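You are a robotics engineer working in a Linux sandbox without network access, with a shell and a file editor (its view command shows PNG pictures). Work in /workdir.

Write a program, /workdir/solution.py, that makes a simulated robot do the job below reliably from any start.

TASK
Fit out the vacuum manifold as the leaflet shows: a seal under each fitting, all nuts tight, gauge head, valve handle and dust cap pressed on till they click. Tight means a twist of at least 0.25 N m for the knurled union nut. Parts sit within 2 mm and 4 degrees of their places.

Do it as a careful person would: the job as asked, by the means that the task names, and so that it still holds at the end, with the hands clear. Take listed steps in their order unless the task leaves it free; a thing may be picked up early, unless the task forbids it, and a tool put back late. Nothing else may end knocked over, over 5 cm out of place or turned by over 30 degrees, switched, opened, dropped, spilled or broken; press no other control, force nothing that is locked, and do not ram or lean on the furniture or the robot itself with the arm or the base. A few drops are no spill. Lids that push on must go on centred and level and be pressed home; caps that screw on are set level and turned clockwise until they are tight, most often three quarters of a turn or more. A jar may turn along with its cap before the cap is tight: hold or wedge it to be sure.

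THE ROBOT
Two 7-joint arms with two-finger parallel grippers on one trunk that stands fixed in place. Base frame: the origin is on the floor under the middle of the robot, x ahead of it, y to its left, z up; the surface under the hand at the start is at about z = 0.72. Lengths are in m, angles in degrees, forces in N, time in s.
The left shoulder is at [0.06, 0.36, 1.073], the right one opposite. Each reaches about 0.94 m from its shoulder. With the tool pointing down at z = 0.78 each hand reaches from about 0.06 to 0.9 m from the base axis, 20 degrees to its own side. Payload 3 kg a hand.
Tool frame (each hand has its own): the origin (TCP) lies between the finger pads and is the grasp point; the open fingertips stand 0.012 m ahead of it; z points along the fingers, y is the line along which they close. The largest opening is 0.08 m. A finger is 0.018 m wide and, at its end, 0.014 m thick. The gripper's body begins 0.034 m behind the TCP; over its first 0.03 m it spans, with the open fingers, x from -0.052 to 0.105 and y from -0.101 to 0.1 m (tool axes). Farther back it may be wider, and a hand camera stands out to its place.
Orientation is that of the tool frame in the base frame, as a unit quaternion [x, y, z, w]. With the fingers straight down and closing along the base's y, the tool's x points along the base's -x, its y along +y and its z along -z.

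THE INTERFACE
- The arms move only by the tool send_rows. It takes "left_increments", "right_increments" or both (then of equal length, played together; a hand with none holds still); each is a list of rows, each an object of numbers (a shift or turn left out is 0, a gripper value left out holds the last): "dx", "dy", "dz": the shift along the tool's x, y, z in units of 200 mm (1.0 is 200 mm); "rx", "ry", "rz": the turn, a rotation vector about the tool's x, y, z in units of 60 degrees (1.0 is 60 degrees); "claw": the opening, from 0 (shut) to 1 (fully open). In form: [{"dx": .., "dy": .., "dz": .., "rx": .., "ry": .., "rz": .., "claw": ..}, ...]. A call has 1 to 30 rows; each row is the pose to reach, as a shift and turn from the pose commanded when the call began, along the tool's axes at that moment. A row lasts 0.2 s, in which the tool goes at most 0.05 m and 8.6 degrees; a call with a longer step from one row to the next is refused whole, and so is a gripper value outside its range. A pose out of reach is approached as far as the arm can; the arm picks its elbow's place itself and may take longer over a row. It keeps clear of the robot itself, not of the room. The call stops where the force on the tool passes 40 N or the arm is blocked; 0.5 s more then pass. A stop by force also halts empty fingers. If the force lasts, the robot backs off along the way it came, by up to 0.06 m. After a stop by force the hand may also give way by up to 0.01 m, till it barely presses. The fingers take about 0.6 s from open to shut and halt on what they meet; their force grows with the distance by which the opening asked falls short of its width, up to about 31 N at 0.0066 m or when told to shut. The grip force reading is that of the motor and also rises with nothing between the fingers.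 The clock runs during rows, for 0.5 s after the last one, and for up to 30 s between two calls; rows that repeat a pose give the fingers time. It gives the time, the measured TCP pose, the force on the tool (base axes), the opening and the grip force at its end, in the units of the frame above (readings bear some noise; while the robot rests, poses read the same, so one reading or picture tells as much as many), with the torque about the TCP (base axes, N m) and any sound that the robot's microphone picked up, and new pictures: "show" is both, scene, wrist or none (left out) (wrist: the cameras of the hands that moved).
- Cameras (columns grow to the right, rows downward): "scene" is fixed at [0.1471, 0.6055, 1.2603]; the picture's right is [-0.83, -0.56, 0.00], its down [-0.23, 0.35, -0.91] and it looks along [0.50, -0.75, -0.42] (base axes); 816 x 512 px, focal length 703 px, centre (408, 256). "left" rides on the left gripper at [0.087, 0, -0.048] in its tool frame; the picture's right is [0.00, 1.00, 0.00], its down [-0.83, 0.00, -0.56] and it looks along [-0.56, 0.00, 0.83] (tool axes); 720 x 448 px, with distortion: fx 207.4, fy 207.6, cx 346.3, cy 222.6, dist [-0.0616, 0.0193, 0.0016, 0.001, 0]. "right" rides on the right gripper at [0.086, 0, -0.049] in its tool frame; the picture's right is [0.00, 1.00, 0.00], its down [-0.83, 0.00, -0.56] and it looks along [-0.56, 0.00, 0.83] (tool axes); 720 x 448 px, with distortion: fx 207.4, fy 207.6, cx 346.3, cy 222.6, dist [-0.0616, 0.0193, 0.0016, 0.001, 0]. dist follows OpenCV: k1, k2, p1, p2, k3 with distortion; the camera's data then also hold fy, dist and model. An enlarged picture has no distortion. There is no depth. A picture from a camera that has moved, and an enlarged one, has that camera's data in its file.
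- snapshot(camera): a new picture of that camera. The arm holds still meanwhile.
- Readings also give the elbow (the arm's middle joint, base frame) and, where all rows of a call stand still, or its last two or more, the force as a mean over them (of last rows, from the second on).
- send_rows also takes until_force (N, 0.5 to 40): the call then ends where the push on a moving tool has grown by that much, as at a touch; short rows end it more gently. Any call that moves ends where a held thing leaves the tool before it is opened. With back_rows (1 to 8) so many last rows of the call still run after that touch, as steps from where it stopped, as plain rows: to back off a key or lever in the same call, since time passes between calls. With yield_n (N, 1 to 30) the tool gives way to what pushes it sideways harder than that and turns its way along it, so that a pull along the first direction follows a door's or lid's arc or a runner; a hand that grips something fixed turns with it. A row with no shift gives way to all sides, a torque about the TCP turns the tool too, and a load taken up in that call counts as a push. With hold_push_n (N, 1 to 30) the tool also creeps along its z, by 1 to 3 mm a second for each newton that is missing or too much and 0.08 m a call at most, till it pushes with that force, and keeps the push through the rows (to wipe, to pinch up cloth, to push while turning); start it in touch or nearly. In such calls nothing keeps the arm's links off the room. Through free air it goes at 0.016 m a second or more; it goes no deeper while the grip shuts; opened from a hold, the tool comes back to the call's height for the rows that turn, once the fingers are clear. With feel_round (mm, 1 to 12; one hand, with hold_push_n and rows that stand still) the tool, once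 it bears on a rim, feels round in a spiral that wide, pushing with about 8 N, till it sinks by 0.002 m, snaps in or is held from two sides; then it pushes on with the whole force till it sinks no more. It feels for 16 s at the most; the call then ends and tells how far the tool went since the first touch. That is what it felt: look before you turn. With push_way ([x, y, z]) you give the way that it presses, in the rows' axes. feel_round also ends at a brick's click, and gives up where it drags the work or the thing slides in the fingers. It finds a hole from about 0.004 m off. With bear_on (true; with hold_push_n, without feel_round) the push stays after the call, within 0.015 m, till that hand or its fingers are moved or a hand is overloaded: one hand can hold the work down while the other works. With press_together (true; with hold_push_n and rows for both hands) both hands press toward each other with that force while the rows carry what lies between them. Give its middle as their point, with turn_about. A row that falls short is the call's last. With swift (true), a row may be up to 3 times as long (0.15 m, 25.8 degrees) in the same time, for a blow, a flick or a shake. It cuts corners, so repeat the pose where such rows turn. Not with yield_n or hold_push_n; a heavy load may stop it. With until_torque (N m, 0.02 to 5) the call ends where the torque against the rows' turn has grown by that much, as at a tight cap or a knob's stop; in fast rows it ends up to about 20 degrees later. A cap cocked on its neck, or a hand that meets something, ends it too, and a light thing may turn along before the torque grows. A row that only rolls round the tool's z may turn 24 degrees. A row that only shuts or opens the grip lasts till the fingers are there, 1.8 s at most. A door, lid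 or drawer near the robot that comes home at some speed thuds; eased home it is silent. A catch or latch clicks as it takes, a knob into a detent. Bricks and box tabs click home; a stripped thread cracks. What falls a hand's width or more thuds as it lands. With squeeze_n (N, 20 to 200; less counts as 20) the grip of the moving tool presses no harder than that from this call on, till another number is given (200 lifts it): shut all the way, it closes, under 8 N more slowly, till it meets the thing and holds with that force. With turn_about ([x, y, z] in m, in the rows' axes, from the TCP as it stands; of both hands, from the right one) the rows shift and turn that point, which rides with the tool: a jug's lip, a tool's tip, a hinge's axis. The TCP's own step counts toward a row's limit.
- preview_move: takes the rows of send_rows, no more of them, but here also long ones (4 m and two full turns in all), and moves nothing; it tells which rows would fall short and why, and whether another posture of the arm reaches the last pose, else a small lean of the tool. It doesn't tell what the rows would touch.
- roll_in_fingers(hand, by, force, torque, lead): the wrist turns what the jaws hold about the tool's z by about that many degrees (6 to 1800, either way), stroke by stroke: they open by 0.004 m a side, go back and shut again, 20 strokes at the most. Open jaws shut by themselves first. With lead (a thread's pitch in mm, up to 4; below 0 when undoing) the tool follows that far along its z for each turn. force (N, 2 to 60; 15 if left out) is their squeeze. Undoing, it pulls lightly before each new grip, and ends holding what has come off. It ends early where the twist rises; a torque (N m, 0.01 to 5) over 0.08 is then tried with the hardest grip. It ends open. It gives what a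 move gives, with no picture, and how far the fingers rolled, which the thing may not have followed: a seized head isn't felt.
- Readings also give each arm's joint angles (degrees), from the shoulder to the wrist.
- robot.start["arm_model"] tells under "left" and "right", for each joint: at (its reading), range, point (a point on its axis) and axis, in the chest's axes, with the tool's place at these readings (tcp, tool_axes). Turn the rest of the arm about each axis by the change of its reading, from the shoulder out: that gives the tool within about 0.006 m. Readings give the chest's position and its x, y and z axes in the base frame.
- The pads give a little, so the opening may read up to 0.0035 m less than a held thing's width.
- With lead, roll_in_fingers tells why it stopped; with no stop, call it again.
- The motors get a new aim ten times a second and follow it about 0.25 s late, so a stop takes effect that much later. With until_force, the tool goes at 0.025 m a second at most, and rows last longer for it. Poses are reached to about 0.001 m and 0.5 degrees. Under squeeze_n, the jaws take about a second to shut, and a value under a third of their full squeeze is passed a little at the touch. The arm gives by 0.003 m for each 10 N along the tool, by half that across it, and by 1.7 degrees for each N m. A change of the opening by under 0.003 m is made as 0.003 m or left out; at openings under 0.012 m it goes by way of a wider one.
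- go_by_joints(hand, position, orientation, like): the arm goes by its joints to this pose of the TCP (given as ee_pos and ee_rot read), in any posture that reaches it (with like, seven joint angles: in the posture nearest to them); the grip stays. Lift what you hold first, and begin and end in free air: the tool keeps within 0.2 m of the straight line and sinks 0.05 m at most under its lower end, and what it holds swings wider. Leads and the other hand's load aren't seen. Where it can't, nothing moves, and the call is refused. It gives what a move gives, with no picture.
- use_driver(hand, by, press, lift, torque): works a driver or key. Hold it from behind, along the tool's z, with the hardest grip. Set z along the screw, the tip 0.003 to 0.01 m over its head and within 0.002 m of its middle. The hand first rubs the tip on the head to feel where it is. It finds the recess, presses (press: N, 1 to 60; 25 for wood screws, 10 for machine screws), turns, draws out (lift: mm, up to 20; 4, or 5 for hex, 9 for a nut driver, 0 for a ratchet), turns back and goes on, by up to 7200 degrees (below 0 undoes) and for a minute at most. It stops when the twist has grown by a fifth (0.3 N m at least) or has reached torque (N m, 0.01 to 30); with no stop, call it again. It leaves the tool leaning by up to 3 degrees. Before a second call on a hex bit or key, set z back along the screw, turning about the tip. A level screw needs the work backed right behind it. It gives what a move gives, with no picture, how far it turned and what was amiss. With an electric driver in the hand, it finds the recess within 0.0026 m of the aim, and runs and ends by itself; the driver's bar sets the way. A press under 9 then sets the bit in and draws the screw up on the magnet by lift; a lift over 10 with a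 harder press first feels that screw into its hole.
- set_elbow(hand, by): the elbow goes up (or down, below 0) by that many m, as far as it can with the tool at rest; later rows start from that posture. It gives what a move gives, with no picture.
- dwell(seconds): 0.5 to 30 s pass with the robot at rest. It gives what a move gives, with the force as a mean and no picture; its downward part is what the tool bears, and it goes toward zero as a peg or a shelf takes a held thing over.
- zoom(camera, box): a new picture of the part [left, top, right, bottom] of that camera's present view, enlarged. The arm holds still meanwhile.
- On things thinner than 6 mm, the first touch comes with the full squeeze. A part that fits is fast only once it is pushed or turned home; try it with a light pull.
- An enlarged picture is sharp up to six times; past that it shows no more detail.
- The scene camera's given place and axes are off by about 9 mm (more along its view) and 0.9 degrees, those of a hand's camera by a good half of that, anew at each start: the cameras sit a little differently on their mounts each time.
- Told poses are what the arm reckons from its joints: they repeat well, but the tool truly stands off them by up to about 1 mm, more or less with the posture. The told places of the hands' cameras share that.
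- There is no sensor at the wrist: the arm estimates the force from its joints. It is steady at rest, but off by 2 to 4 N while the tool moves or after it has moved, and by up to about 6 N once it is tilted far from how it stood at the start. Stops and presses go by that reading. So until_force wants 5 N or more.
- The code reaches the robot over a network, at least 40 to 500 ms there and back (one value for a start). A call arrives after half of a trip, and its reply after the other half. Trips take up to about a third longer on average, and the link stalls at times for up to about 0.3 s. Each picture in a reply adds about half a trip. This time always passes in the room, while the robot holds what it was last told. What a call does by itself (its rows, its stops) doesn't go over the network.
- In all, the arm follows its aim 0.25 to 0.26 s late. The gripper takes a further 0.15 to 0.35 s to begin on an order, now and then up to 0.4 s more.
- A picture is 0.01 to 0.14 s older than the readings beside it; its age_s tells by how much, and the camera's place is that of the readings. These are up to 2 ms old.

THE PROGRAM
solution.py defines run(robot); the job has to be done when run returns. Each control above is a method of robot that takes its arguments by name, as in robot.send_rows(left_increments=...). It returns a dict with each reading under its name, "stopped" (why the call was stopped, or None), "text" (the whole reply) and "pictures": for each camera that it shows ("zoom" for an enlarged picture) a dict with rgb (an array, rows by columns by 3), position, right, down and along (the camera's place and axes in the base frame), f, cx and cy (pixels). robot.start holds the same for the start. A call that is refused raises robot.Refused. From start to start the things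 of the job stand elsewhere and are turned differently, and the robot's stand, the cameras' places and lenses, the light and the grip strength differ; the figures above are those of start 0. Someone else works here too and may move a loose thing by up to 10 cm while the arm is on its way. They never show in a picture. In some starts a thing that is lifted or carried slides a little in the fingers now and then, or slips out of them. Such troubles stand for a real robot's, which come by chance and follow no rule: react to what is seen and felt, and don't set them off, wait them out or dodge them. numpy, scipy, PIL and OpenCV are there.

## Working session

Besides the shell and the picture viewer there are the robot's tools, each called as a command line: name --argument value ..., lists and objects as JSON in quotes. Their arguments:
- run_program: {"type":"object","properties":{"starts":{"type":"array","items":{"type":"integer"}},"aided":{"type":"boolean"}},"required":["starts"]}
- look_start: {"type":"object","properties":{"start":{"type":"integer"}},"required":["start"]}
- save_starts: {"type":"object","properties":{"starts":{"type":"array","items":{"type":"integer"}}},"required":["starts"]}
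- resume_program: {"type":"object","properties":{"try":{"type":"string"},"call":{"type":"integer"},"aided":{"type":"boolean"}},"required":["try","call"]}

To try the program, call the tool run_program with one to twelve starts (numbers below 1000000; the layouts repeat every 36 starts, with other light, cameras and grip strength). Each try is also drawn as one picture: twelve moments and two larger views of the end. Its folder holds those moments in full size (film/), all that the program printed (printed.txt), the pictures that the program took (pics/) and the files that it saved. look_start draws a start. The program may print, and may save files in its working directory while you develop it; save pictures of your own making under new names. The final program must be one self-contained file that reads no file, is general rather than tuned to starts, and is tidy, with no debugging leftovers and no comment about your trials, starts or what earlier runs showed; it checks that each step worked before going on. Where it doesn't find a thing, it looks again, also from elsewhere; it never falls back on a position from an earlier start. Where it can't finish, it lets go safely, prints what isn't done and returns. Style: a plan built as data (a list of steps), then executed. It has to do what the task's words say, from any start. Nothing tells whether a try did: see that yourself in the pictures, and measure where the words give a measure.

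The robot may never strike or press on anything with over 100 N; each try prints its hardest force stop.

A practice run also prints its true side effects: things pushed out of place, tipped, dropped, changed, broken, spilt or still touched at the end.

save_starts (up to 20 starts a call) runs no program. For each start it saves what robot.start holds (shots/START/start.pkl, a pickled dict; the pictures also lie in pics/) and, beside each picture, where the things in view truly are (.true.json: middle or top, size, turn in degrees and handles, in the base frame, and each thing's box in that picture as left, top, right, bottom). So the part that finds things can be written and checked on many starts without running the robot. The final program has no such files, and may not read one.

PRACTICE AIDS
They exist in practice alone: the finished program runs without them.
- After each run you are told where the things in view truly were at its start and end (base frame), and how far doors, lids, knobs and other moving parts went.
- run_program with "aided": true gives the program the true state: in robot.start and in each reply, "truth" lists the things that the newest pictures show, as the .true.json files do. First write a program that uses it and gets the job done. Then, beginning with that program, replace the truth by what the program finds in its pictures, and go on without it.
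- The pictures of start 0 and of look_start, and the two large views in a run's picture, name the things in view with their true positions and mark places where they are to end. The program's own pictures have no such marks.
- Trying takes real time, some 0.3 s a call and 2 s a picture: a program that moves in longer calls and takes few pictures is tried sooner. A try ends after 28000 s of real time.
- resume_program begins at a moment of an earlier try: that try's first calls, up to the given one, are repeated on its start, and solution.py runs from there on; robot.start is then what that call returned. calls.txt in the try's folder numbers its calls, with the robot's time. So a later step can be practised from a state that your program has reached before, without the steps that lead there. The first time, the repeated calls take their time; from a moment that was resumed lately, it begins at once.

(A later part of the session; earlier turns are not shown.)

run_program --starts '[138,141,142,143,144,145,146,147,148,149,150,151]'

```text
start 138: the program ran to its end; ended at 1081 s after 654 calls; force stops 0; side effects: none; picture: runs/042_start138/film.png
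truly, at the start (base frame, m): centring seal middle [0.69, -0.035, 0.726], turned -170.0 degrees; sensor tube middle [0.642, 0.038, 0.747], turned 29.0 degrees; centring seal middle [0.721, 0.223, 0.726], turned 115.0 degrees; brass vent valve middle [0.601, -0.032, 0.744], turned -169.0 degrees; centring seal middle [0.529, 0.169, 0.726], turned 166.0 degrees; copper hose barb middle [0.717, 0.133, 0.747], turned -41.0 degrees; centring seal middle [0.83, -0.331, 0.726], turned -87.0 degrees; blue blanking stub middle [0.624, -0.1, 0.737], turned -98.0 degrees; knurled union nut middle [0.483, -0.017, 0.731], turned 66.0 degrees; knurled union nut middle [0.566, -0.189, 0.731], turned -175.0 degrees; knurled union nut middle [0.701, -0.409, 0.731], turned 108.0 degrees; knurled union nut middle [0.692, -0.3, 0.731], turned -111.0 degrees; green gauge head middle [0.801, -0.417, 0.742], turned -134.0 degrees; black valve handle middle [0.798, 0.084, 0.727], turned -108.0 degrees; red dust cap middle [0.859, 0.038, 0.73], turned 108.0 degrees
truly, at the end (base frame, m): centring seal middle [0.775, -0.189, 0.798], turned 43.0 degrees; sensor tube middle [0.776, -0.033, 0.827], turned 75.0 degrees; centring seal middle [0.775, -0.033, 0.798], turned -103.0 degrees; brass vent valve middle [0.775, -0.112, 0.824], turned 157.0 degrees; centring seal middle [0.775, -0.111, 0.798], turned 149.0 degrees; copper hose barb middle [0.776, -0.189, 0.827], turned -7.0 degrees; blue blanking stub middle [0.775, -0.267, 0.817], turned -98.0 degrees; knurled union nut middle [0.775, -0.033, 0.799], turned -133.0 degrees; knurled union nut middle [0.775, -0.111, 0.799], turned -22.0 degrees; knurled union nut middle [0.775, -0.267, 0.799], turned -54.0 degrees; knurled union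 nut middle [0.775, -0.189, 0.799], turned 49.0 degrees; green gauge head middle [0.776, -0.033, 0.862], turned -134.0 degrees; black valve handle middle [0.775, -0.112, 0.844], turned -18.0 degrees; red dust cap middle [0.776, -0.189, 0.848], turned 94.0 degrees; black grooved roller middle [0.655, 0.47, 0.74], turned -90.0 degrees; black grooved roller middle [0.655, 0.414, 0.74], turned -90.0 degrees
The manifold is fitted out.

start 141: the program ran to its end; ended at 1042 s after 653 calls; force stops 0; side effects: none; picture: runs/042_start141/film.png
truly, at the start (base frame, m): centring seal middle [0.521, -0.219, 0.726], turned 2.0 degrees; sensor tube middle [0.631, -0.219, 0.747], turned -146.0 degrees; centring seal middle [0.809, -0.104, 0.726], turned 179.0 degrees; brass vent valve middle [0.481, -0.348, 0.744], turned 111.0 degrees; centring seal middle [0.627, -0.133, 0.726], turned -136.0 degrees; copper hose barb middle [0.429, 0.035, 0.747], turned -98.0 degrees; centring seal middle [0.777, 0.052, 0.726], turned -114.0 degrees; blue blanking stub middle [0.686, -0.628, 0.737], turned -8.0 degrees; knurled union nut middle [0.623, -0.485, 0.731], turned -32.0 degrees; knurled union nut middle [0.453, -0.207, 0.731], turned 66.0 degrees; knurled union nut middle [0.773, -0.53, 0.731], turned -58.0 degrees; knurled union nut middle [0.497, -0.45, 0.731], turned 45.0 degrees; green gauge head middle [0.559, -0.286, 0.742], turned 103.0 degrees; black valve handle middle [0.509, -0.116, 0.727], turned 148.0 degrees; red dust cap middle [0.772, 0.137, 0.73], turned 117.0 degrees; black grooved roller middle [0.605, 0.252, 0.74], turned -90.0 degrees
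truly, at the end (base frame, m): centring seal middle [0.726, -0.317, 0.798], turned 11.0 degrees; sensor tube middle [0.725, -0.082, 0.827], turned -26.0 degrees; brass vent valve middle [0.726, -0.161, 0.824], turned 62.0 degrees; centring seal middle [0.725, -0.238, 0.798], turned -56.0 degrees; copper hose barb middle [0.726, -0.238, 0.827], turned 126.0 degrees; centring seal middle [0.725, -0.082, 0.798], turned 140.0 degrees; blue blanking stub middle [0.726, -0.317, 0.817], turned -8.0 degrees; knurled union nut middle [0.725, -0.239, 0.799], turned 72.0 degrees; knurled union nut middle [0.725, -0.083, 0.799], turned -162.0 degrees; knurled union nut middle [0.725, -0.317, 0.799], turned 142.0 degrees; knurled union nut middle [0.725, -0.161, 0.799], turned -160.0 degrees; green gauge head middle [0.725, -0.082, 0.862], turned 103.0 degrees; black valve handle middle [0.726, -0.161, 0.844], turned -171.0 degrees; red dust cap middle [0.726, -0.239, 0.849], turned 138.0 degrees; black grooved roller middle [0.605, 0.42, 0.74], turned -90.0 degrees; black grooved roller middle [0.605, 0.364, 0.74], turned -90.0 degrees
The manifold is fitted out.

start 142: the program ran to its end; ended at 1487 s after 795 calls; force stops 0; side effects: none; picture: runs/042_start142/film.png
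truly, at the start (base frame, m): centring seal middle [0.722, 0.011, 0.726], turned -83.0 degrees; sensor tube middle [0.738, -0.079, 0.747], turned 148.0 degrees; centring seal middle [0.7, 0.118, 0.726], turned -158.0 degrees; brass vent valve middle [0.65, -0.173, 0.744], turned 9.0 degrees; centring seal middle [0.762, 0.2, 0.726], turned 146.0 degrees; copper hose barb middle [0.568, -0.085, 0.747], turned 92.0 degrees; centring seal middle [0.671, 0.191, 0.726], turned -82.0 degrees; blue blanking stub middle [0.739, -0.443, 0.737], turned 76.0 degrees; knurled union nut middle [0.714, -0.252, 0.731], turned -114.0 degrees; knurled union nut middle [0.599, 0.012, 0.731], turned 175.0 degrees; knurled union nut middle [0.589, -0.285, 0.731], turned 27.0 degrees; knurled union nut middle [0.894, -0.557, 0.731], turned 178.0 degrees; green gauge head middle [0.904, -0.159, 0.742], turned -84.0 degrees; black valve handle middle [0.866, 0.092, 0.727], turned 9.0 degrees; red dust cap middle [0.706, -0.127, 0.73], turned -2.0 degrees; black grooved roller middle [0.705, 0.302, 0.74], turned -90.0 degrees
truly, at the end (base frame, m): centring seal middle [0.826, -0.267, 0.798], turned -63.0 degrees; sensor tube middle [0.825, -0.033, 0.827], turned 167.0 degrees; centring seal middle [0.825, -0.11, 0.798], turned 172.0 degrees; brass vent valve middle [0.826, -0.11, 0.824], turned 21.0 degrees; centring seal middle [0.825, -0.032, 0.798], turned 85.0 degrees; copper hose barb middle [0.825, -0.188, 0.827], turned 167.0 degrees; centring seal middle [0.825, -0.188, 0.798], turned -170.0 degrees; blue blanking stub middle [0.826, -0.267, 0.817], turned 76.0 degrees; knurled union nut middle [0.825, -0.111, 0.799], turned 88.0 degrees; knurled union nut middle [0.825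, -0.033, 0.799], turned -12.0 degrees; knurled union nut middle [0.825, -0.189, 0.799], turned 122.0 degrees; knurled union nut middle [0.825, -0.267, 0.799], turned 7.0 degrees; green gauge head middle [0.825, -0.033, 0.862], turned -64.0 degrees; black valve handle middle [0.826, -0.11, 0.844], turned 67.0 degrees; red dust cap middle [0.825, -0.188, 0.849], turned -2.0 degrees
Trying to set the seal on port GAUGE: the seal is not where it was.
The manifold is fitted out.

start 143: the program ran to its end; ended at 1003 s after 623 calls; force stops 0; side effects: none; picture: runs/042_start143/film.png
truly, at the start (base frame, m): centring seal middle [0.536, 0.168, 0.726], turned 18.0 degrees; sensor tube middle [0.605, 0.076, 0.747], turned 48.0 degrees; centring seal middle [0.52, -0.112, 0.726], turned -115.0 degrees; brass vent valve middle [0.474, -0.185, 0.744], turned -42.0 degrees; centring seal middle [0.782, 0.149, 0.726], turned 12.0 degrees; copper hose barb middle [0.552, -0.003, 0.747], turned 92.0 degrees; centring seal middle [0.414, -0.007, 0.726], turned 55.0 degrees; blue blanking stub middle [0.537, -0.358, 0.737], turned -114.0 degrees; knurled union nut middle [0.575, -0.211, 0.731], turned -27.0 degrees; knurled union nut middle [0.37, -0.301, 0.731], turned 64.0 degrees; knurled union nut middle [0.482, -0.272, 0.731], turned 57.0 degrees; knurled union nut middle [0.524, -0.466, 0.731], turned 54.0 degrees; green gauge head middle [0.713, -0.483, 0.742], turned -138.0 degrees; black valve handle middle [0.74, -0.275, 0.727], turned 63.0 degrees; red dust cap middle [0.602, -0.08, 0.73], turned -59.0 degrees; black grooved roller middle [0.555, 0.252, 0.74], turned -90.0 degrees
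truly, at the end (base frame, m): centring seal middle [0.675, -0.161, 0.798], turned 21.0 degrees; sensor tube middle [0.676, -0.082, 0.827], turned 1.0 degrees; centring seal middle [0.675, -0.317, 0.798], turned -125.0 degrees; brass vent valve middle [0.676, -0.161, 0.824], turned -61.0 degrees; centring seal middle [0.675, -0.082, 0.798], turned -160.0 degrees; copper hose barb middle [0.676, -0.239, 0.827], turned -24.0 degrees; centring seal middle [0.676, -0.239, 0.798], turned 145.0 degrees; blue blanking stub middle [0.675, -0.317, 0.817], turned -114.0 degrees; knurled union nut middle [0.675, -0.083, 0.799], turned 86.0 degrees; knurled union nut middle [0.675, -0.239, 0.799], turned 51.0 degrees; knurled union nut middle [0.675, -0.161, 0.799], turned -123.0 degrees; knurled union nut middle [0.675, -0.317, 0.799], turned -105.0 degrees; green gauge head middle [0.676, -0.082, 0.862], turned -138.0 degrees; black valve handle middle [0.676, -0.161, 0.844], turned 64.0 degrees; red dust cap middle [0.676, -0.239, 0.848], turned -59.0 degrees; black grooved roller middle [0.555, 0.42, 0.74], turned -90.0 degrees
Trying to set the seal on port GAUGE: the seal is not where it was.
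The manifold is fitted out.

start 144: the program ran to its end; ended at 1196 s after 765 calls; force stops 0; side effects: none; picture: runs/042_start144/film.png
truly, at the start (base frame, m): centring seal middle [0.75, 0.109, 0.726], turned -126.0 degrees; sensor tube middle [0.672, 0.011, 0.747], turned -148.0 degrees; centring seal middle [0.754, 0.241, 0.726], turned -31.0 degrees; brass vent valve middle [0.786, -0.4, 0.744], turned -115.0 degrees; centring seal middle [0.842, 0.157, 0.726], turned -38.0 degrees; copper hose barb middle [0.808, 0.066, 0.747], turned -21.0 degrees; centring seal middle [0.667, -0.057, 0.726], turned 20.0 degrees; blue blanking stub middle [0.657, -0.145, 0.737], turned -22.0 degrees; knurled union nut middle [0.631, 0.084, 0.731], turned 172.0 degrees; knurled union nut middle [0.607, -0.375, 0.731], turned 98.0 degrees; knurled union nut middle [0.891, -0.488, 0.731], turned -152.0 degrees; knurled union nut middle [0.656, -0.251, 0.731], turned 33.0 degrees; green gauge head middle [0.548, -0.238, 0.742], turned 153.0 degrees; black valve handle middle [0.596, -0.014, 0.727], turned -156.0 degrees; red dust cap middle [0.462, -0.085, 0.73], turned 134.0 degrees; black grooved roller middle [0.655, 0.302, 0.74], turned -90.0 degrees
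truly, at the end (base frame, m): centring seal middle [0.775, -0.189, 0.798], turned -173.0 degrees; sensor tube middle [0.776, -0.033, 0.827], turned -22.0 degrees; centring seal middle [0.776, -0.033, 0.798], turned 177.0 degrees; brass vent valve middle [0.776, -0.111, 0.824], turned -97.0 degrees; centring seal middle [0.775, -0.111, 0.798], turned -70.0 degrees; copper hose barb middle [0.775, -0.189, 0.827], turned 130.0 degrees; centring seal middle [0.775, -0.267, 0.798], turned -9.0 degrees; blue blanking stub middle [0.776, -0.267, 0.817], turned -23.0 degrees; knurled union nut middle [0.775, -0.033, 0.799], turned -66.0 degrees; knurled union nut middle [0.775, -0.189, 0.799], turned -99.0 degrees; knurled union nut middle [0.775, -0.267, 0.799], turned 28.0 degrees; knurled union nut middle [0.775, -0.111, 0.799], turned -136.0 degrees; green gauge head middle [0.776, -0.033, 0.862], turned 153.0 degrees; black valve handle middle [0.776, -0.111, 0.844], turned -117.0 degrees; red dust cap middle [0.775, -0.189, 0.848], turned 134.0 degrees; black grooved roller middle [0.655, 0.47, 0.74], turned -90.0 degrees
Trying to set the seal on port VENT: the seal is not where it was.
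Trying to set the blanking stub on port SPARE: the blanking stub lies otherwise than it seemed.
The manifold is fitted out.

start 145: the program ran to its end; ended at 1128 s after 639 calls; force stops 0; side effects: none; picture: runs/042_start145/film.png
truly, at the start (base frame, m): centring seal middle [0.573, 0.058, 0.726], turned -8.0 degrees; sensor tube middle [0.801, 0.232, 0.747], turned -178.0 degrees; centring seal middle [0.584, -0.037, 0.726], turned -81.0 degrees; brass vent valve middle [0.75, -0.09, 0.744], turned -177.0 degrees; centring seal middle [0.613, 0.12, 0.726], turned -118.0 degrees; copper hose barb middle [0.659, 0.179, 0.747], turned -111.0 degrees; centring seal middle [0.505, -0.174, 0.726], turned 77.0 degrees; blue blanking stub middle [0.746, -0.19, 0.737], turned -89.0 degrees; knurled union nut middle [0.717, -0.467, 0.731], turned -61.0 degrees; knurled union nut middle [0.535, -0.466, 0.731], turned -3.0 degrees; knurled union nut middle [0.557, -0.285, 0.731], turned -84.0 degrees; knurled union nut middle [0.589, -0.391, 0.731], turned -41.0 degrees; green gauge head middle [0.681, -0.342, 0.742], turned 82.0 degrees; black valve handle middle [0.833, 0.085, 0.727], turned -153.0 degrees; red dust cap middle [0.574, 0.179, 0.73], turned 27.0 degrees; black grooved roller middle [0.555, 0.302, 0.74], turned -90.0 degrees
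truly, at the end (base frame, m): centring seal middle [0.676, -0.111, 0.798], turned -11.0 degrees; sensor tube middle [0.676, -0.033, 0.827], turned -52.0 degrees; centring seal middle [0.676, -0.189, 0.798], turned 46.0 degrees; brass vent valve middle [0.676, -0.111, 0.824], turned -179.0 degrees; centring seal middle [0.675, -0.033, 0.798], turned 151.0 degrees; copper hose barb middle [0.676, -0.189, 0.827], turned 49.0 degrees; centring seal middle [0.675, -0.267, 0.798], turned 75.0 degrees; blue blanking stub middle [0.675, -0.267, 0.817], turned -90.0 degrees; knurled union nut middle [0.675, -0.267, 0.799], turned 145.0 degrees; knurled union nut middle [0.675, -0.189, 0.799], turned 142.0 degrees; knurled union nut middle [0.675, -0.033, 0.799], turned 36.0 degrees; knurled union nut middle [0.675, -0.111, 0.799], turned 131.0 degrees; green gauge head middle [0.676, -0.033, 0.862], turned 131.0 degrees; black valve handle middle [0.676, -0.111, 0.844], turned -153.0 degrees; red dust cap middle [0.676, -0.189, 0.848], turned -12.0 degrees; black grooved roller middle [0.555, 0.47, 0.74], turned -90.0 degrees
The manifold is fitted out.

start 146: the program ran to its end; ended at 1276 s after 698 calls; force stops 0; side effects: none; picture: runs/042_start146/film.png
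truly, at the start (base frame, m): centring seal middle [0.566, 0.222, 0.726], turned -114.0 degrees; sensor tube middle [0.544, 0.07, 0.747], turned 101.0 degrees; centring seal middle [0.718, 0.221, 0.726], turned -19.0 degrees; brass vent valve middle [0.537, -0.34, 0.744], turned 117.0 degrees; centring seal middle [0.573, -0.101, 0.726], turned 4.0 degrees; copper hose barb middle [0.802, 0.095, 0.747], turned -47.0 degrees; centring seal middle [0.705, 0.159, 0.726], turned 105.0 degrees; blue blanking stub middle [0.608, -0.311, 0.737], turned 145.0 degrees; knurled union nut middle [0.6, -0.025, 0.731], turned -80.0 degrees; knurled union nut middle [0.493, -0.242, 0.731], turned -91.0 degrees; knurled union nut middle [0.442, -0.131, 0.731], turned 176.0 degrees; knurled union nut middle [0.47, -0.382, 0.731], turned -78.0 degrees; green gauge head middle [0.696, -0.453, 0.742], turned -14.0 degrees; black valve handle middle [0.506, -0.08, 0.727], turned -1.0 degrees; red dust cap middle [0.407, 0.098, 0.73], turned 48.0 degrees; black grooved roller middle [0.555, 0.302, 0.74], turned -90.0 degrees
truly, at the end (base frame, m): centring seal middle [0.675, -0.111, 0.798], turned -156.0 degrees; sensor tube middle [0.676, -0.032, 0.827], turned 141.0 degrees; centring seal middle [0.675, -0.033, 0.798], turned -46.0 degrees; brass vent valve middle [0.676, -0.111, 0.824], turned 109.0 degrees; centring seal middle [0.675, -0.266, 0.798], turned 2.0 degrees; copper hose barb middle [0.676, -0.189, 0.827], turned -3.0 degrees; centring seal middle [0.675, -0.189, 0.798], turned -1.0 degrees; blue blanking stub middle [0.675, -0.266, 0.817], turned 114.0 degrees; knurled union nut middle [0.675, -0.033, 0.799], turned 55.0 degrees; knurled union nut middle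 [0.675, -0.189, 0.799], turned 71.0 degrees; knurled union nut middle [0.675, -0.111, 0.799], turned -32.0 degrees; knurled union nut middle [0.675, -0.267, 0.799], turned 122.0 degrees; green gauge head middle [0.676, -0.032, 0.862], turned -13.0 degrees; black valve handle middle [0.676, -0.111, 0.844], turned 39.0 degrees; red dust cap middle [0.676, -0.189, 0.848], turned 18.0 degrees; black grooved roller middle [0.555, 0.47, 0.74], turned -90.0 degrees
Trying to set the union nut on port GAUGE: the union nut is not where it was.
Trying to set the union nut on port VENT: the union nut slipped out of the right hand.
The manifold is fitted out.

start 147: the program ran to its end; ended at 1042 s after 679 calls; force stops 0; side effects: none; picture: runs/042_start147/film.png
truly, at the start (base frame, m): centring seal middle [0.818, 0.073, 0.726], turned 160.0 degrees; sensor tube middle [0.616, -0.169, 0.747], turned 11.0 degrees; centring seal middle [0.602, -0.241, 0.726], turned 121.0 degrees; brass vent valve middle [0.644, -0.312, 0.744], turned -167.0 degrees; centring seal middle [0.539, 0.094, 0.726], turned -7.0 degrees; copper hose barb middle [0.623, 0.062, 0.747], turned -54.0 degrees; centring seal middle [0.559, -0.424, 0.726], turned 124.0 degrees; blue blanking stub middle [0.682, -0.229, 0.737], turned 54.0 degrees; knurled union nut middle [0.758, -0.521, 0.731], turned 70.0 degrees; knurled union nut middle [0.644, -0.404, 0.731], turned 79.0 degrees; knurled union nut middle [0.591, -0.511, 0.731], turned 17.0 degrees; knurled union nut middle [0.886, -0.572, 0.731], turned 127.0 degrees; green gauge head middle [0.656, -0.577, 0.742], turned 1.0 degrees; black valve handle middle [0.567, -0.014, 0.727], turned 62.0 degrees; red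 dust cap middle [0.707, 0.148, 0.73], turned 162.0 degrees; black grooved roller middle [0.655, 0.202, 0.74], turned -90.0 degrees
truly, at the end (base frame, m): centring seal middle [0.776, -0.211, 0.798], turned 170.0 degrees; sensor tube middle [0.774, -0.134, 0.827], turned -110.0 degrees; centring seal middle [0.775, -0.289, 0.798], turned -25.0 degrees; brass vent valve middle [0.776, -0.211, 0.824], turned -177.0 degrees; centring seal middle [0.775, -0.133, 0.798], turned -44.0 degrees; copper hose barb middle [0.774, -0.289, 0.827], turned 24.0 degrees; centring seal middle [0.775, -0.367, 0.798], turned 124.0 degrees; blue blanking stub middle [0.775, -0.367, 0.817], turned 54.0 degrees; knurled union nut middle [0.775, -0.289, 0.799], turned -132.0 degrees; knurled union nut middle [0.775, -0.133, 0.799], turned -153.0 degrees; knurled union nut middle [0.775, -0.211, 0.799], turned -152.0 degrees; knurled union nut middle [0.775, -0.367, 0.799], turned -48.0 degrees; green gauge head middle [0.774, -0.133, 0.862], turned 1.0 degrees; black valve handle middle [0.776, -0.211, 0.844], turned 101.0 degrees; red dust cap middle [0.775, -0.288, 0.849], turned 81.0 degrees; black grooved roller middle [0.655, 0.37, 0.74], turned -90.0 degrees
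The manifold is fitted out.

start 148: the program ran to its end; ended at 1028 s after 656 calls; force stops 0; side effects: none; picture: runs/042_start148/film.png
truly, at the start (base frame, m): centring seal middle [0.584, 0.034, 0.726], turned -148.0 degrees; sensor tube middle [0.657, 0.049, 0.747], turned 68.0 degrees; centring seal middle [0.619, -0.175, 0.726], turned -131.0 degrees; brass vent valve middle [0.524, -0.255, 0.744], turned 7.0 degrees; centring seal middle [0.68, -0.097, 0.726], turned 168.0 degrees; copper hose barb middle [0.729, 0.211, 0.747], turned -149.0 degrees; centring seal middle [0.756, 0.107, 0.726], turned -55.0 degrees; blue blanking stub middle [0.782, -0.392, 0.737], turned -148.0 degrees; knurled union nut middle [0.651, -0.018, 0.731], turned 19.0 degrees; knurled union nut middle [0.669, -0.407, 0.731], turned 178.0 degrees; knurled union nut middle [0.538, -0.052, 0.731], turned 2.0 degrees; knurled union nut middle [0.485, -0.43, 0.731], turned -143.0 degrees; green gauge head middle [0.877, -0.437, 0.742], turned 164.0 degrees; black valve handle middle [0.683, -0.247, 0.727], turned -75.0 degrees; red dust cap middle [0.576, 0.095, 0.73], turned 24.0 degrees; black grooved roller middle [0.655, 0.302, 0.74], turned -90.0 degrees
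truly, at the end (base frame, m): centring seal middle [0.775, -0.111, 0.798], turned 81.0 degrees; sensor tube middle [0.776, -0.033, 0.827], turned 123.0 degrees; centring seal middle [0.775, -0.267, 0.798], turned -131.0 degrees; brass vent valve middle [0.776, -0.11, 0.824], turned -112.0 degrees; centring seal middle [0.775, -0.188, 0.798], turned -165.0 degrees; copper hose barb middle [0.775, -0.188, 0.827], turned -71.0 degrees; centring seal middle [0.775, -0.033, 0.798], turned 178.0 degrees; blue blanking stub middle [0.774, -0.267, 0.817], turned 172.0 degrees; knurled union nut middle [0.775, -0.033, 0.799], turned 125.0 degrees; knurled union nut middle [0.775, -0.189, 0.799], turned -54.0 degrees; knurled union nut middle [0.775, -0.111, 0.799], turned 139.0 degrees; knurled union nut middle [0.775, -0.267, 0.799], turned 58.0 degrees; green gauge head middle [0.776, -0.033, 0.862], turned 165.0 degrees; black valve handle middle [0.776, -0.11, 0.844], turned -34.0 degrees; red dust cap middle [0.775, -0.188, 0.848], turned 14.0 degrees; black grooved roller middle [0.655, 0.47, 0.74], turned -90.0 degrees
The manifold is fitted out.

start 149: the program ran to its end; ended at 1258 s after 638 calls; force stops 0; side effects: none; picture: runs/042_start149/film.png
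truly, at the start (base frame, m): centring seal middle [0.648, 0.144, 0.726], turned 135.0 degrees; sensor tube middle [0.488, -0.211, 0.747], turned -28.0 degrees; centring seal middle [0.582, 0.12, 0.726], turned -95.0 degrees; brass vent valve middle [0.547, -0.228, 0.744], turned 36.0 degrees; centring seal middle [0.578, 0.064, 0.726], turned 102.0 degrees; copper hose barb middle [0.601, -0.144, 0.747], turned 163.0 degrees; centring seal middle [0.758, 0.174, 0.726], turned -90.0 degrees; blue blanking stub middle [0.511, -0.143, 0.737], turned -175.0 degrees; knurled union nut middle [0.359, -0.098, 0.731], turned -67.0 degrees; knurled union nut middle [0.599, -0.394, 0.731], turned 20.0 degrees; knurled union nut middle [0.42, -0.209, 0.731], turned -12.0 degrees; knurled union nut middle [0.436, -0.503, 0.731], turned 73.0 degrees; green gauge head middle [0.761, -0.467, 0.742], turned -62.0 degrees; black valve handle middle [0.666, 0.064, 0.727], turned 5.0 degrees; red dust cap middle [0.554, -0.044, 0.73], turned 107.0 degrees; black grooved roller middle [0.555, 0.302, 0.74], turned -90.0 degrees
truly, at the end (base frame, m): centring seal middle [0.675, -0.111, 0.798], turned 134.0 degrees; sensor tube middle [0.676, -0.032, 0.827], turned 6.0 degrees; centring seal middle [0.676, -0.189, 0.798], turned -32.0 degrees; brass vent valve middle [0.676, -0.111, 0.824], turned 31.0 degrees; centring seal middle [0.676, -0.267, 0.798], turned 70.0 degrees; copper hose barb middle [0.676, -0.189, 0.827], turned 98.0 degrees; centring seal middle [0.675, -0.032, 0.798], turned 119.0 degrees; blue blanking stub middle [0.676, -0.266, 0.817], turned -174.0 degrees; knurled union nut middle [0.675, -0.033, 0.799], turned -121.0 degrees; knurled union nut middle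 [0.675, -0.189, 0.799], turned 148.0 degrees; knurled union nut middle [0.675, -0.111, 0.799], turned 127.0 degrees; knurled union nut middle [0.675, -0.267, 0.799], turned -86.0 degrees; green gauge head middle [0.676, -0.032, 0.862], turned -62.0 degrees; black valve handle middle [0.676, -0.111, 0.844], turned -55.0 degrees; red dust cap middle [0.676, -0.189, 0.848], turned 106.0 degrees; black grooved roller middle [0.555, 0.47, 0.74], turned -90.0 degrees
Trying to set the seal on port SPARE: the seal slipped out of the right hand.
The manifold is fitted out.

start 150: the program ran to its end; ended at 1075 s after 624 calls; force stops 0; side effects: none; picture: runs/042_start150/film.png
truly, at the start (base frame, m): centring seal middle [0.479, 0.155, 0.726], turned 89.0 degrees; sensor tube middle [0.583, 0.049, 0.747], turned 18.0 degrees; centring seal middle [0.609, -0.226, 0.726], turned -112.0 degrees; brass vent valve middle [0.535, -0.11, 0.744], turned 136.0 degrees; centring seal middle [0.543, -0.01, 0.726], turned -118.0 degrees; copper hose barb middle [0.731, -0.089, 0.747], turned -135.0 degrees; centring seal middle [0.678, 0.062, 0.726], turned 113.0 degrees; blue blanking stub middle [0.506, -0.532, 0.737], turned -173.0 degrees; knurled union nut middle [0.413, -0.135, 0.731], turned 10.0 degrees; knurled union nut middle [0.723, -0.349, 0.731], turned 90.0 degrees; knurled union nut middle [0.619, -0.381, 0.731], turned 146.0 degrees; knurled union nut middle [0.49, -0.291, 0.731], turned 174.0 degrees; green gauge head middle [0.546, -0.361, 0.742], turned -6.0 degrees; black valve handle middle [0.386, 0.124, 0.727], turned 150.0 degrees; red dust cap middle [0.593, -0.125, 0.73], turned -15.0 degrees; black grooved roller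 middle [0.555, 0.302, 0.74], turned -90.0 degrees
truly, at the end (base frame, m): centring seal middle [0.675, -0.033, 0.798], turned 53.0 degrees; sensor tube middle [0.674, -0.033, 0.827], turned -136.0 degrees; centring seal middle [0.676, -0.266, 0.798], turned -111.0 degrees; brass vent valve middle [0.676, -0.111, 0.824], turned 124.0 degrees; centring seal middle [0.676, -0.189, 0.798], turned 179.0 degrees; copper hose barb middle [0.676, -0.189, 0.827], turned -36.0 degrees; centring seal middle [0.675, -0.111, 0.798], turned 58.0 degrees; blue blanking stub middle [0.676, -0.267, 0.817], turned -172.0 degrees; knurled union nut middle [0.675, -0.033, 0.799], turned 147.0 degrees; knurled union nut middle [0.675, -0.189, 0.799], turned -104.0 degrees; knurled union nut middle [0.675, -0.267, 0.799], turned -14.0 degrees; knurled union nut middle [0.675, -0.111, 0.799], turned 6.0 degrees; green gauge head middle [0.674, -0.033, 0.862], turned -6.0 degrees; black valve handle middle [0.676, -0.111, 0.844], turned 151.0 degrees; red dust cap middle [0.676, -0.189, 0.848], turned -26.0 degrees; black grooved roller middle [0.555, 0.47, 0.74], turned -90.0 degrees
The manifold is fitted out.

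start 151: the program ran to its end; ended at 1135 s after 690 calls; force stops 0; side effects: none; picture: runs/042_start151/film.png
truly, at the start (base frame, m): centring seal middle [0.837, 0.21, 0.726], turned 157.0 degrees; sensor tube middle [0.595, -0.047, 0.747], turned 167.0 degrees; centring seal middle [0.521, -0.259, 0.726], turned 23.0 degrees; brass vent valve middle [0.68, -0.372, 0.744], turned -108.0 degrees; centring seal middle [0.514, -0.113, 0.726], turned 30.0 degrees; copper hose barb middle [0.682, 0.162, 0.747], turned -73.0 degrees; centring seal middle [0.649, 0.067, 0.726], turned 41.0 degrees; blue blanking stub middle [0.789, -0.491, 0.737], turned 173.0 degrees; knurled union nut middle [0.637, -0.236, 0.731], turned -123.0 degrees; knurled union nut middle [0.502, -0.4, 0.731], turned -111.0 degrees; knurled union nut middle [0.781, -0.364, 0.731], turned -156.0 degrees; knurled union nut middle [0.589, -0.413, 0.731], turned 145.0 degrees; green gauge head middle [0.618, -0.522, 0.742], turned 30.0 degrees; black valve handle middle [0.558, 0.138, 0.727], turned 148.0 degrees; red dust cap middle [0.777, 0.116, 0.73], turned 84.0 degrees
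truly, at the end (base frame, m): centring seal middle [0.725, -0.033, 0.798], turned 131.0 degrees; sensor tube middle [0.725, -0.033, 0.827], turned 23.0 degrees; centring seal middle [0.725, -0.267, 0.798], turned 23.0 degrees; brass vent valve middle [0.726, -0.11, 0.824], turned -120.0 degrees; centring seal middle [0.725, -0.189, 0.798], turned 19.0 degrees; copper hose barb middle [0.725, -0.189, 0.827], turned -157.0 degrees; centring seal middle [0.725, -0.111, 0.798], turned 31.0 degrees; blue blanking stub middle [0.725, -0.266, 0.817], turned 172.0 degrees; knurled union nut middle [0.725, -0.033, 0.799], turned 20.0 degrees; knurled union nut middle [0.725, -0.189, 0.799], turned 50.0 degrees; knurled union nut middle [0.725, -0.111, 0.799], turned 29.0 degrees; knurled union nut middle [0.725, -0.267, 0.799], turned 15.0 degrees; green gauge head middle [0.725, -0.033, 0.862], turned 30.0 degrees; black valve handle middle [0.726, -0.11, 0.844], turned 176.0 degrees; red dust cap middle [0.725, -0.189, 0.848], turned 71.0 degrees; black grooved roller middle [0.605, 0.47, 0.74], turned -90.0 degrees
Trying to set the union nut on port GAUGE: the union nut slipped out of the right hand.
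Trying to set the union nut on port SPARE: the union nut slipped out of the right hand.
The manifold is fitted out.
```

```bash
cd /workdir && md5sum solution.py && ls runs | tail -15 && ls runs/042_start141
```

```text
3682bb436171bf1309ea3596230b7816  solution.py
041_start138
041_start139
041_start140
042_start138
042_start141
042_start142
042_start143
042_start144
042_start145
042_start146
042_start147
042_start148
042_start149
042_start150
042_start151
calls.txt
film
film.png
pics
printed.txt
solution.py
```

View /workdir/runs/042_start141/film.png

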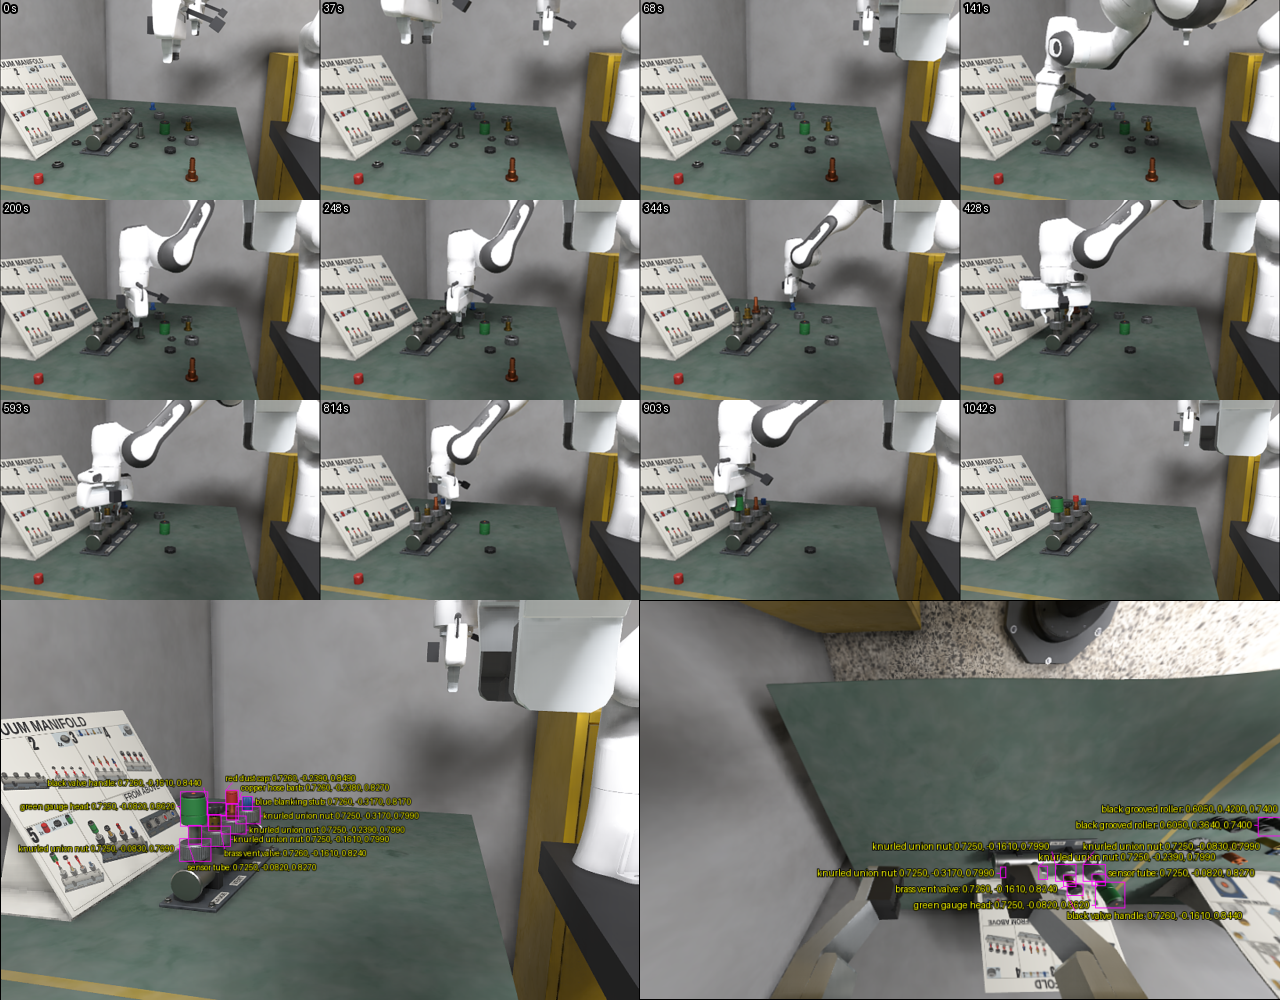

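```bash
cd /workdir && for d in runs/042_start*; do echo "== $d  $(md5sum < $d/solution.py | cut -c1-8)"; grep -iE "slip|lost|not |fell|again|gone|moved|fail" $d/printed.txt | head -8; tail -1 $d/printed.txt; done
```

```text
== runs/042_start138  3682bb43
The manifold is fitted out.
== runs/042_start141  3682bb43
The manifold is fitted out.
== runs/042_start142  3682bb43
Trying to set the seal on port GAUGE: the seal is not where it was.
The manifold is fitted out.
== runs/042_start143  3682bb43
Trying to set the seal on port GAUGE: the seal is not where it was.
The manifold is fitted out.
== runs/042_start144  3682bb43
Trying to set the seal on port VENT: the seal is not where it was.
The manifold is fitted out.
== runs/042_start145  3682bb43
The manifold is fitted out.
== runs/042_start146  3682bb43
Trying to set the union nut on port GAUGE: the union nut is not where it was.
Trying to set the union nut on port VENT: the union nut slipped out of the right hand.
The manifold is fitted out.
== runs/042_start147  3682bb43
The manifold is fitted out.
== runs/042_start148  3682bb43
The manifold is fitted out.
== runs/042_start149  3682bb43
Trying to set the seal on port SPARE: the seal slipped out of the right hand.
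The manifold is fitted out.
== runs/042_start150  3682bb43
The manifold is fitted out.
== runs/042_start151  3682bb43
Trying to set the union nut on port GAUGE: the union nut slipped out of the right hand.
Trying to set the union nut on port SPARE: the union nut slipped out of the right hand.
The manifold is fitted out.
```

View /workdir/runs/042_start151/film.png

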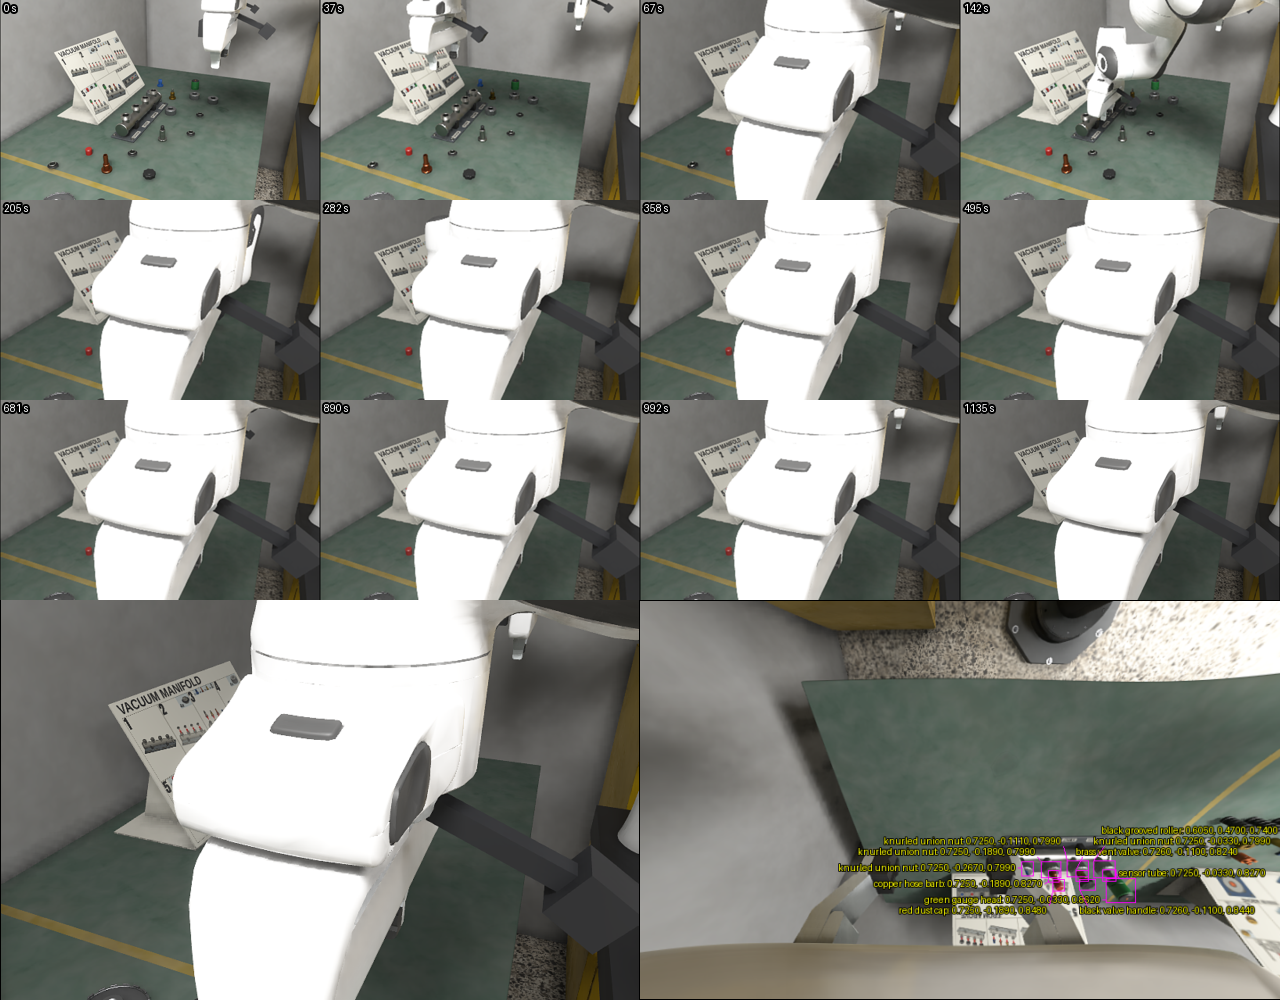

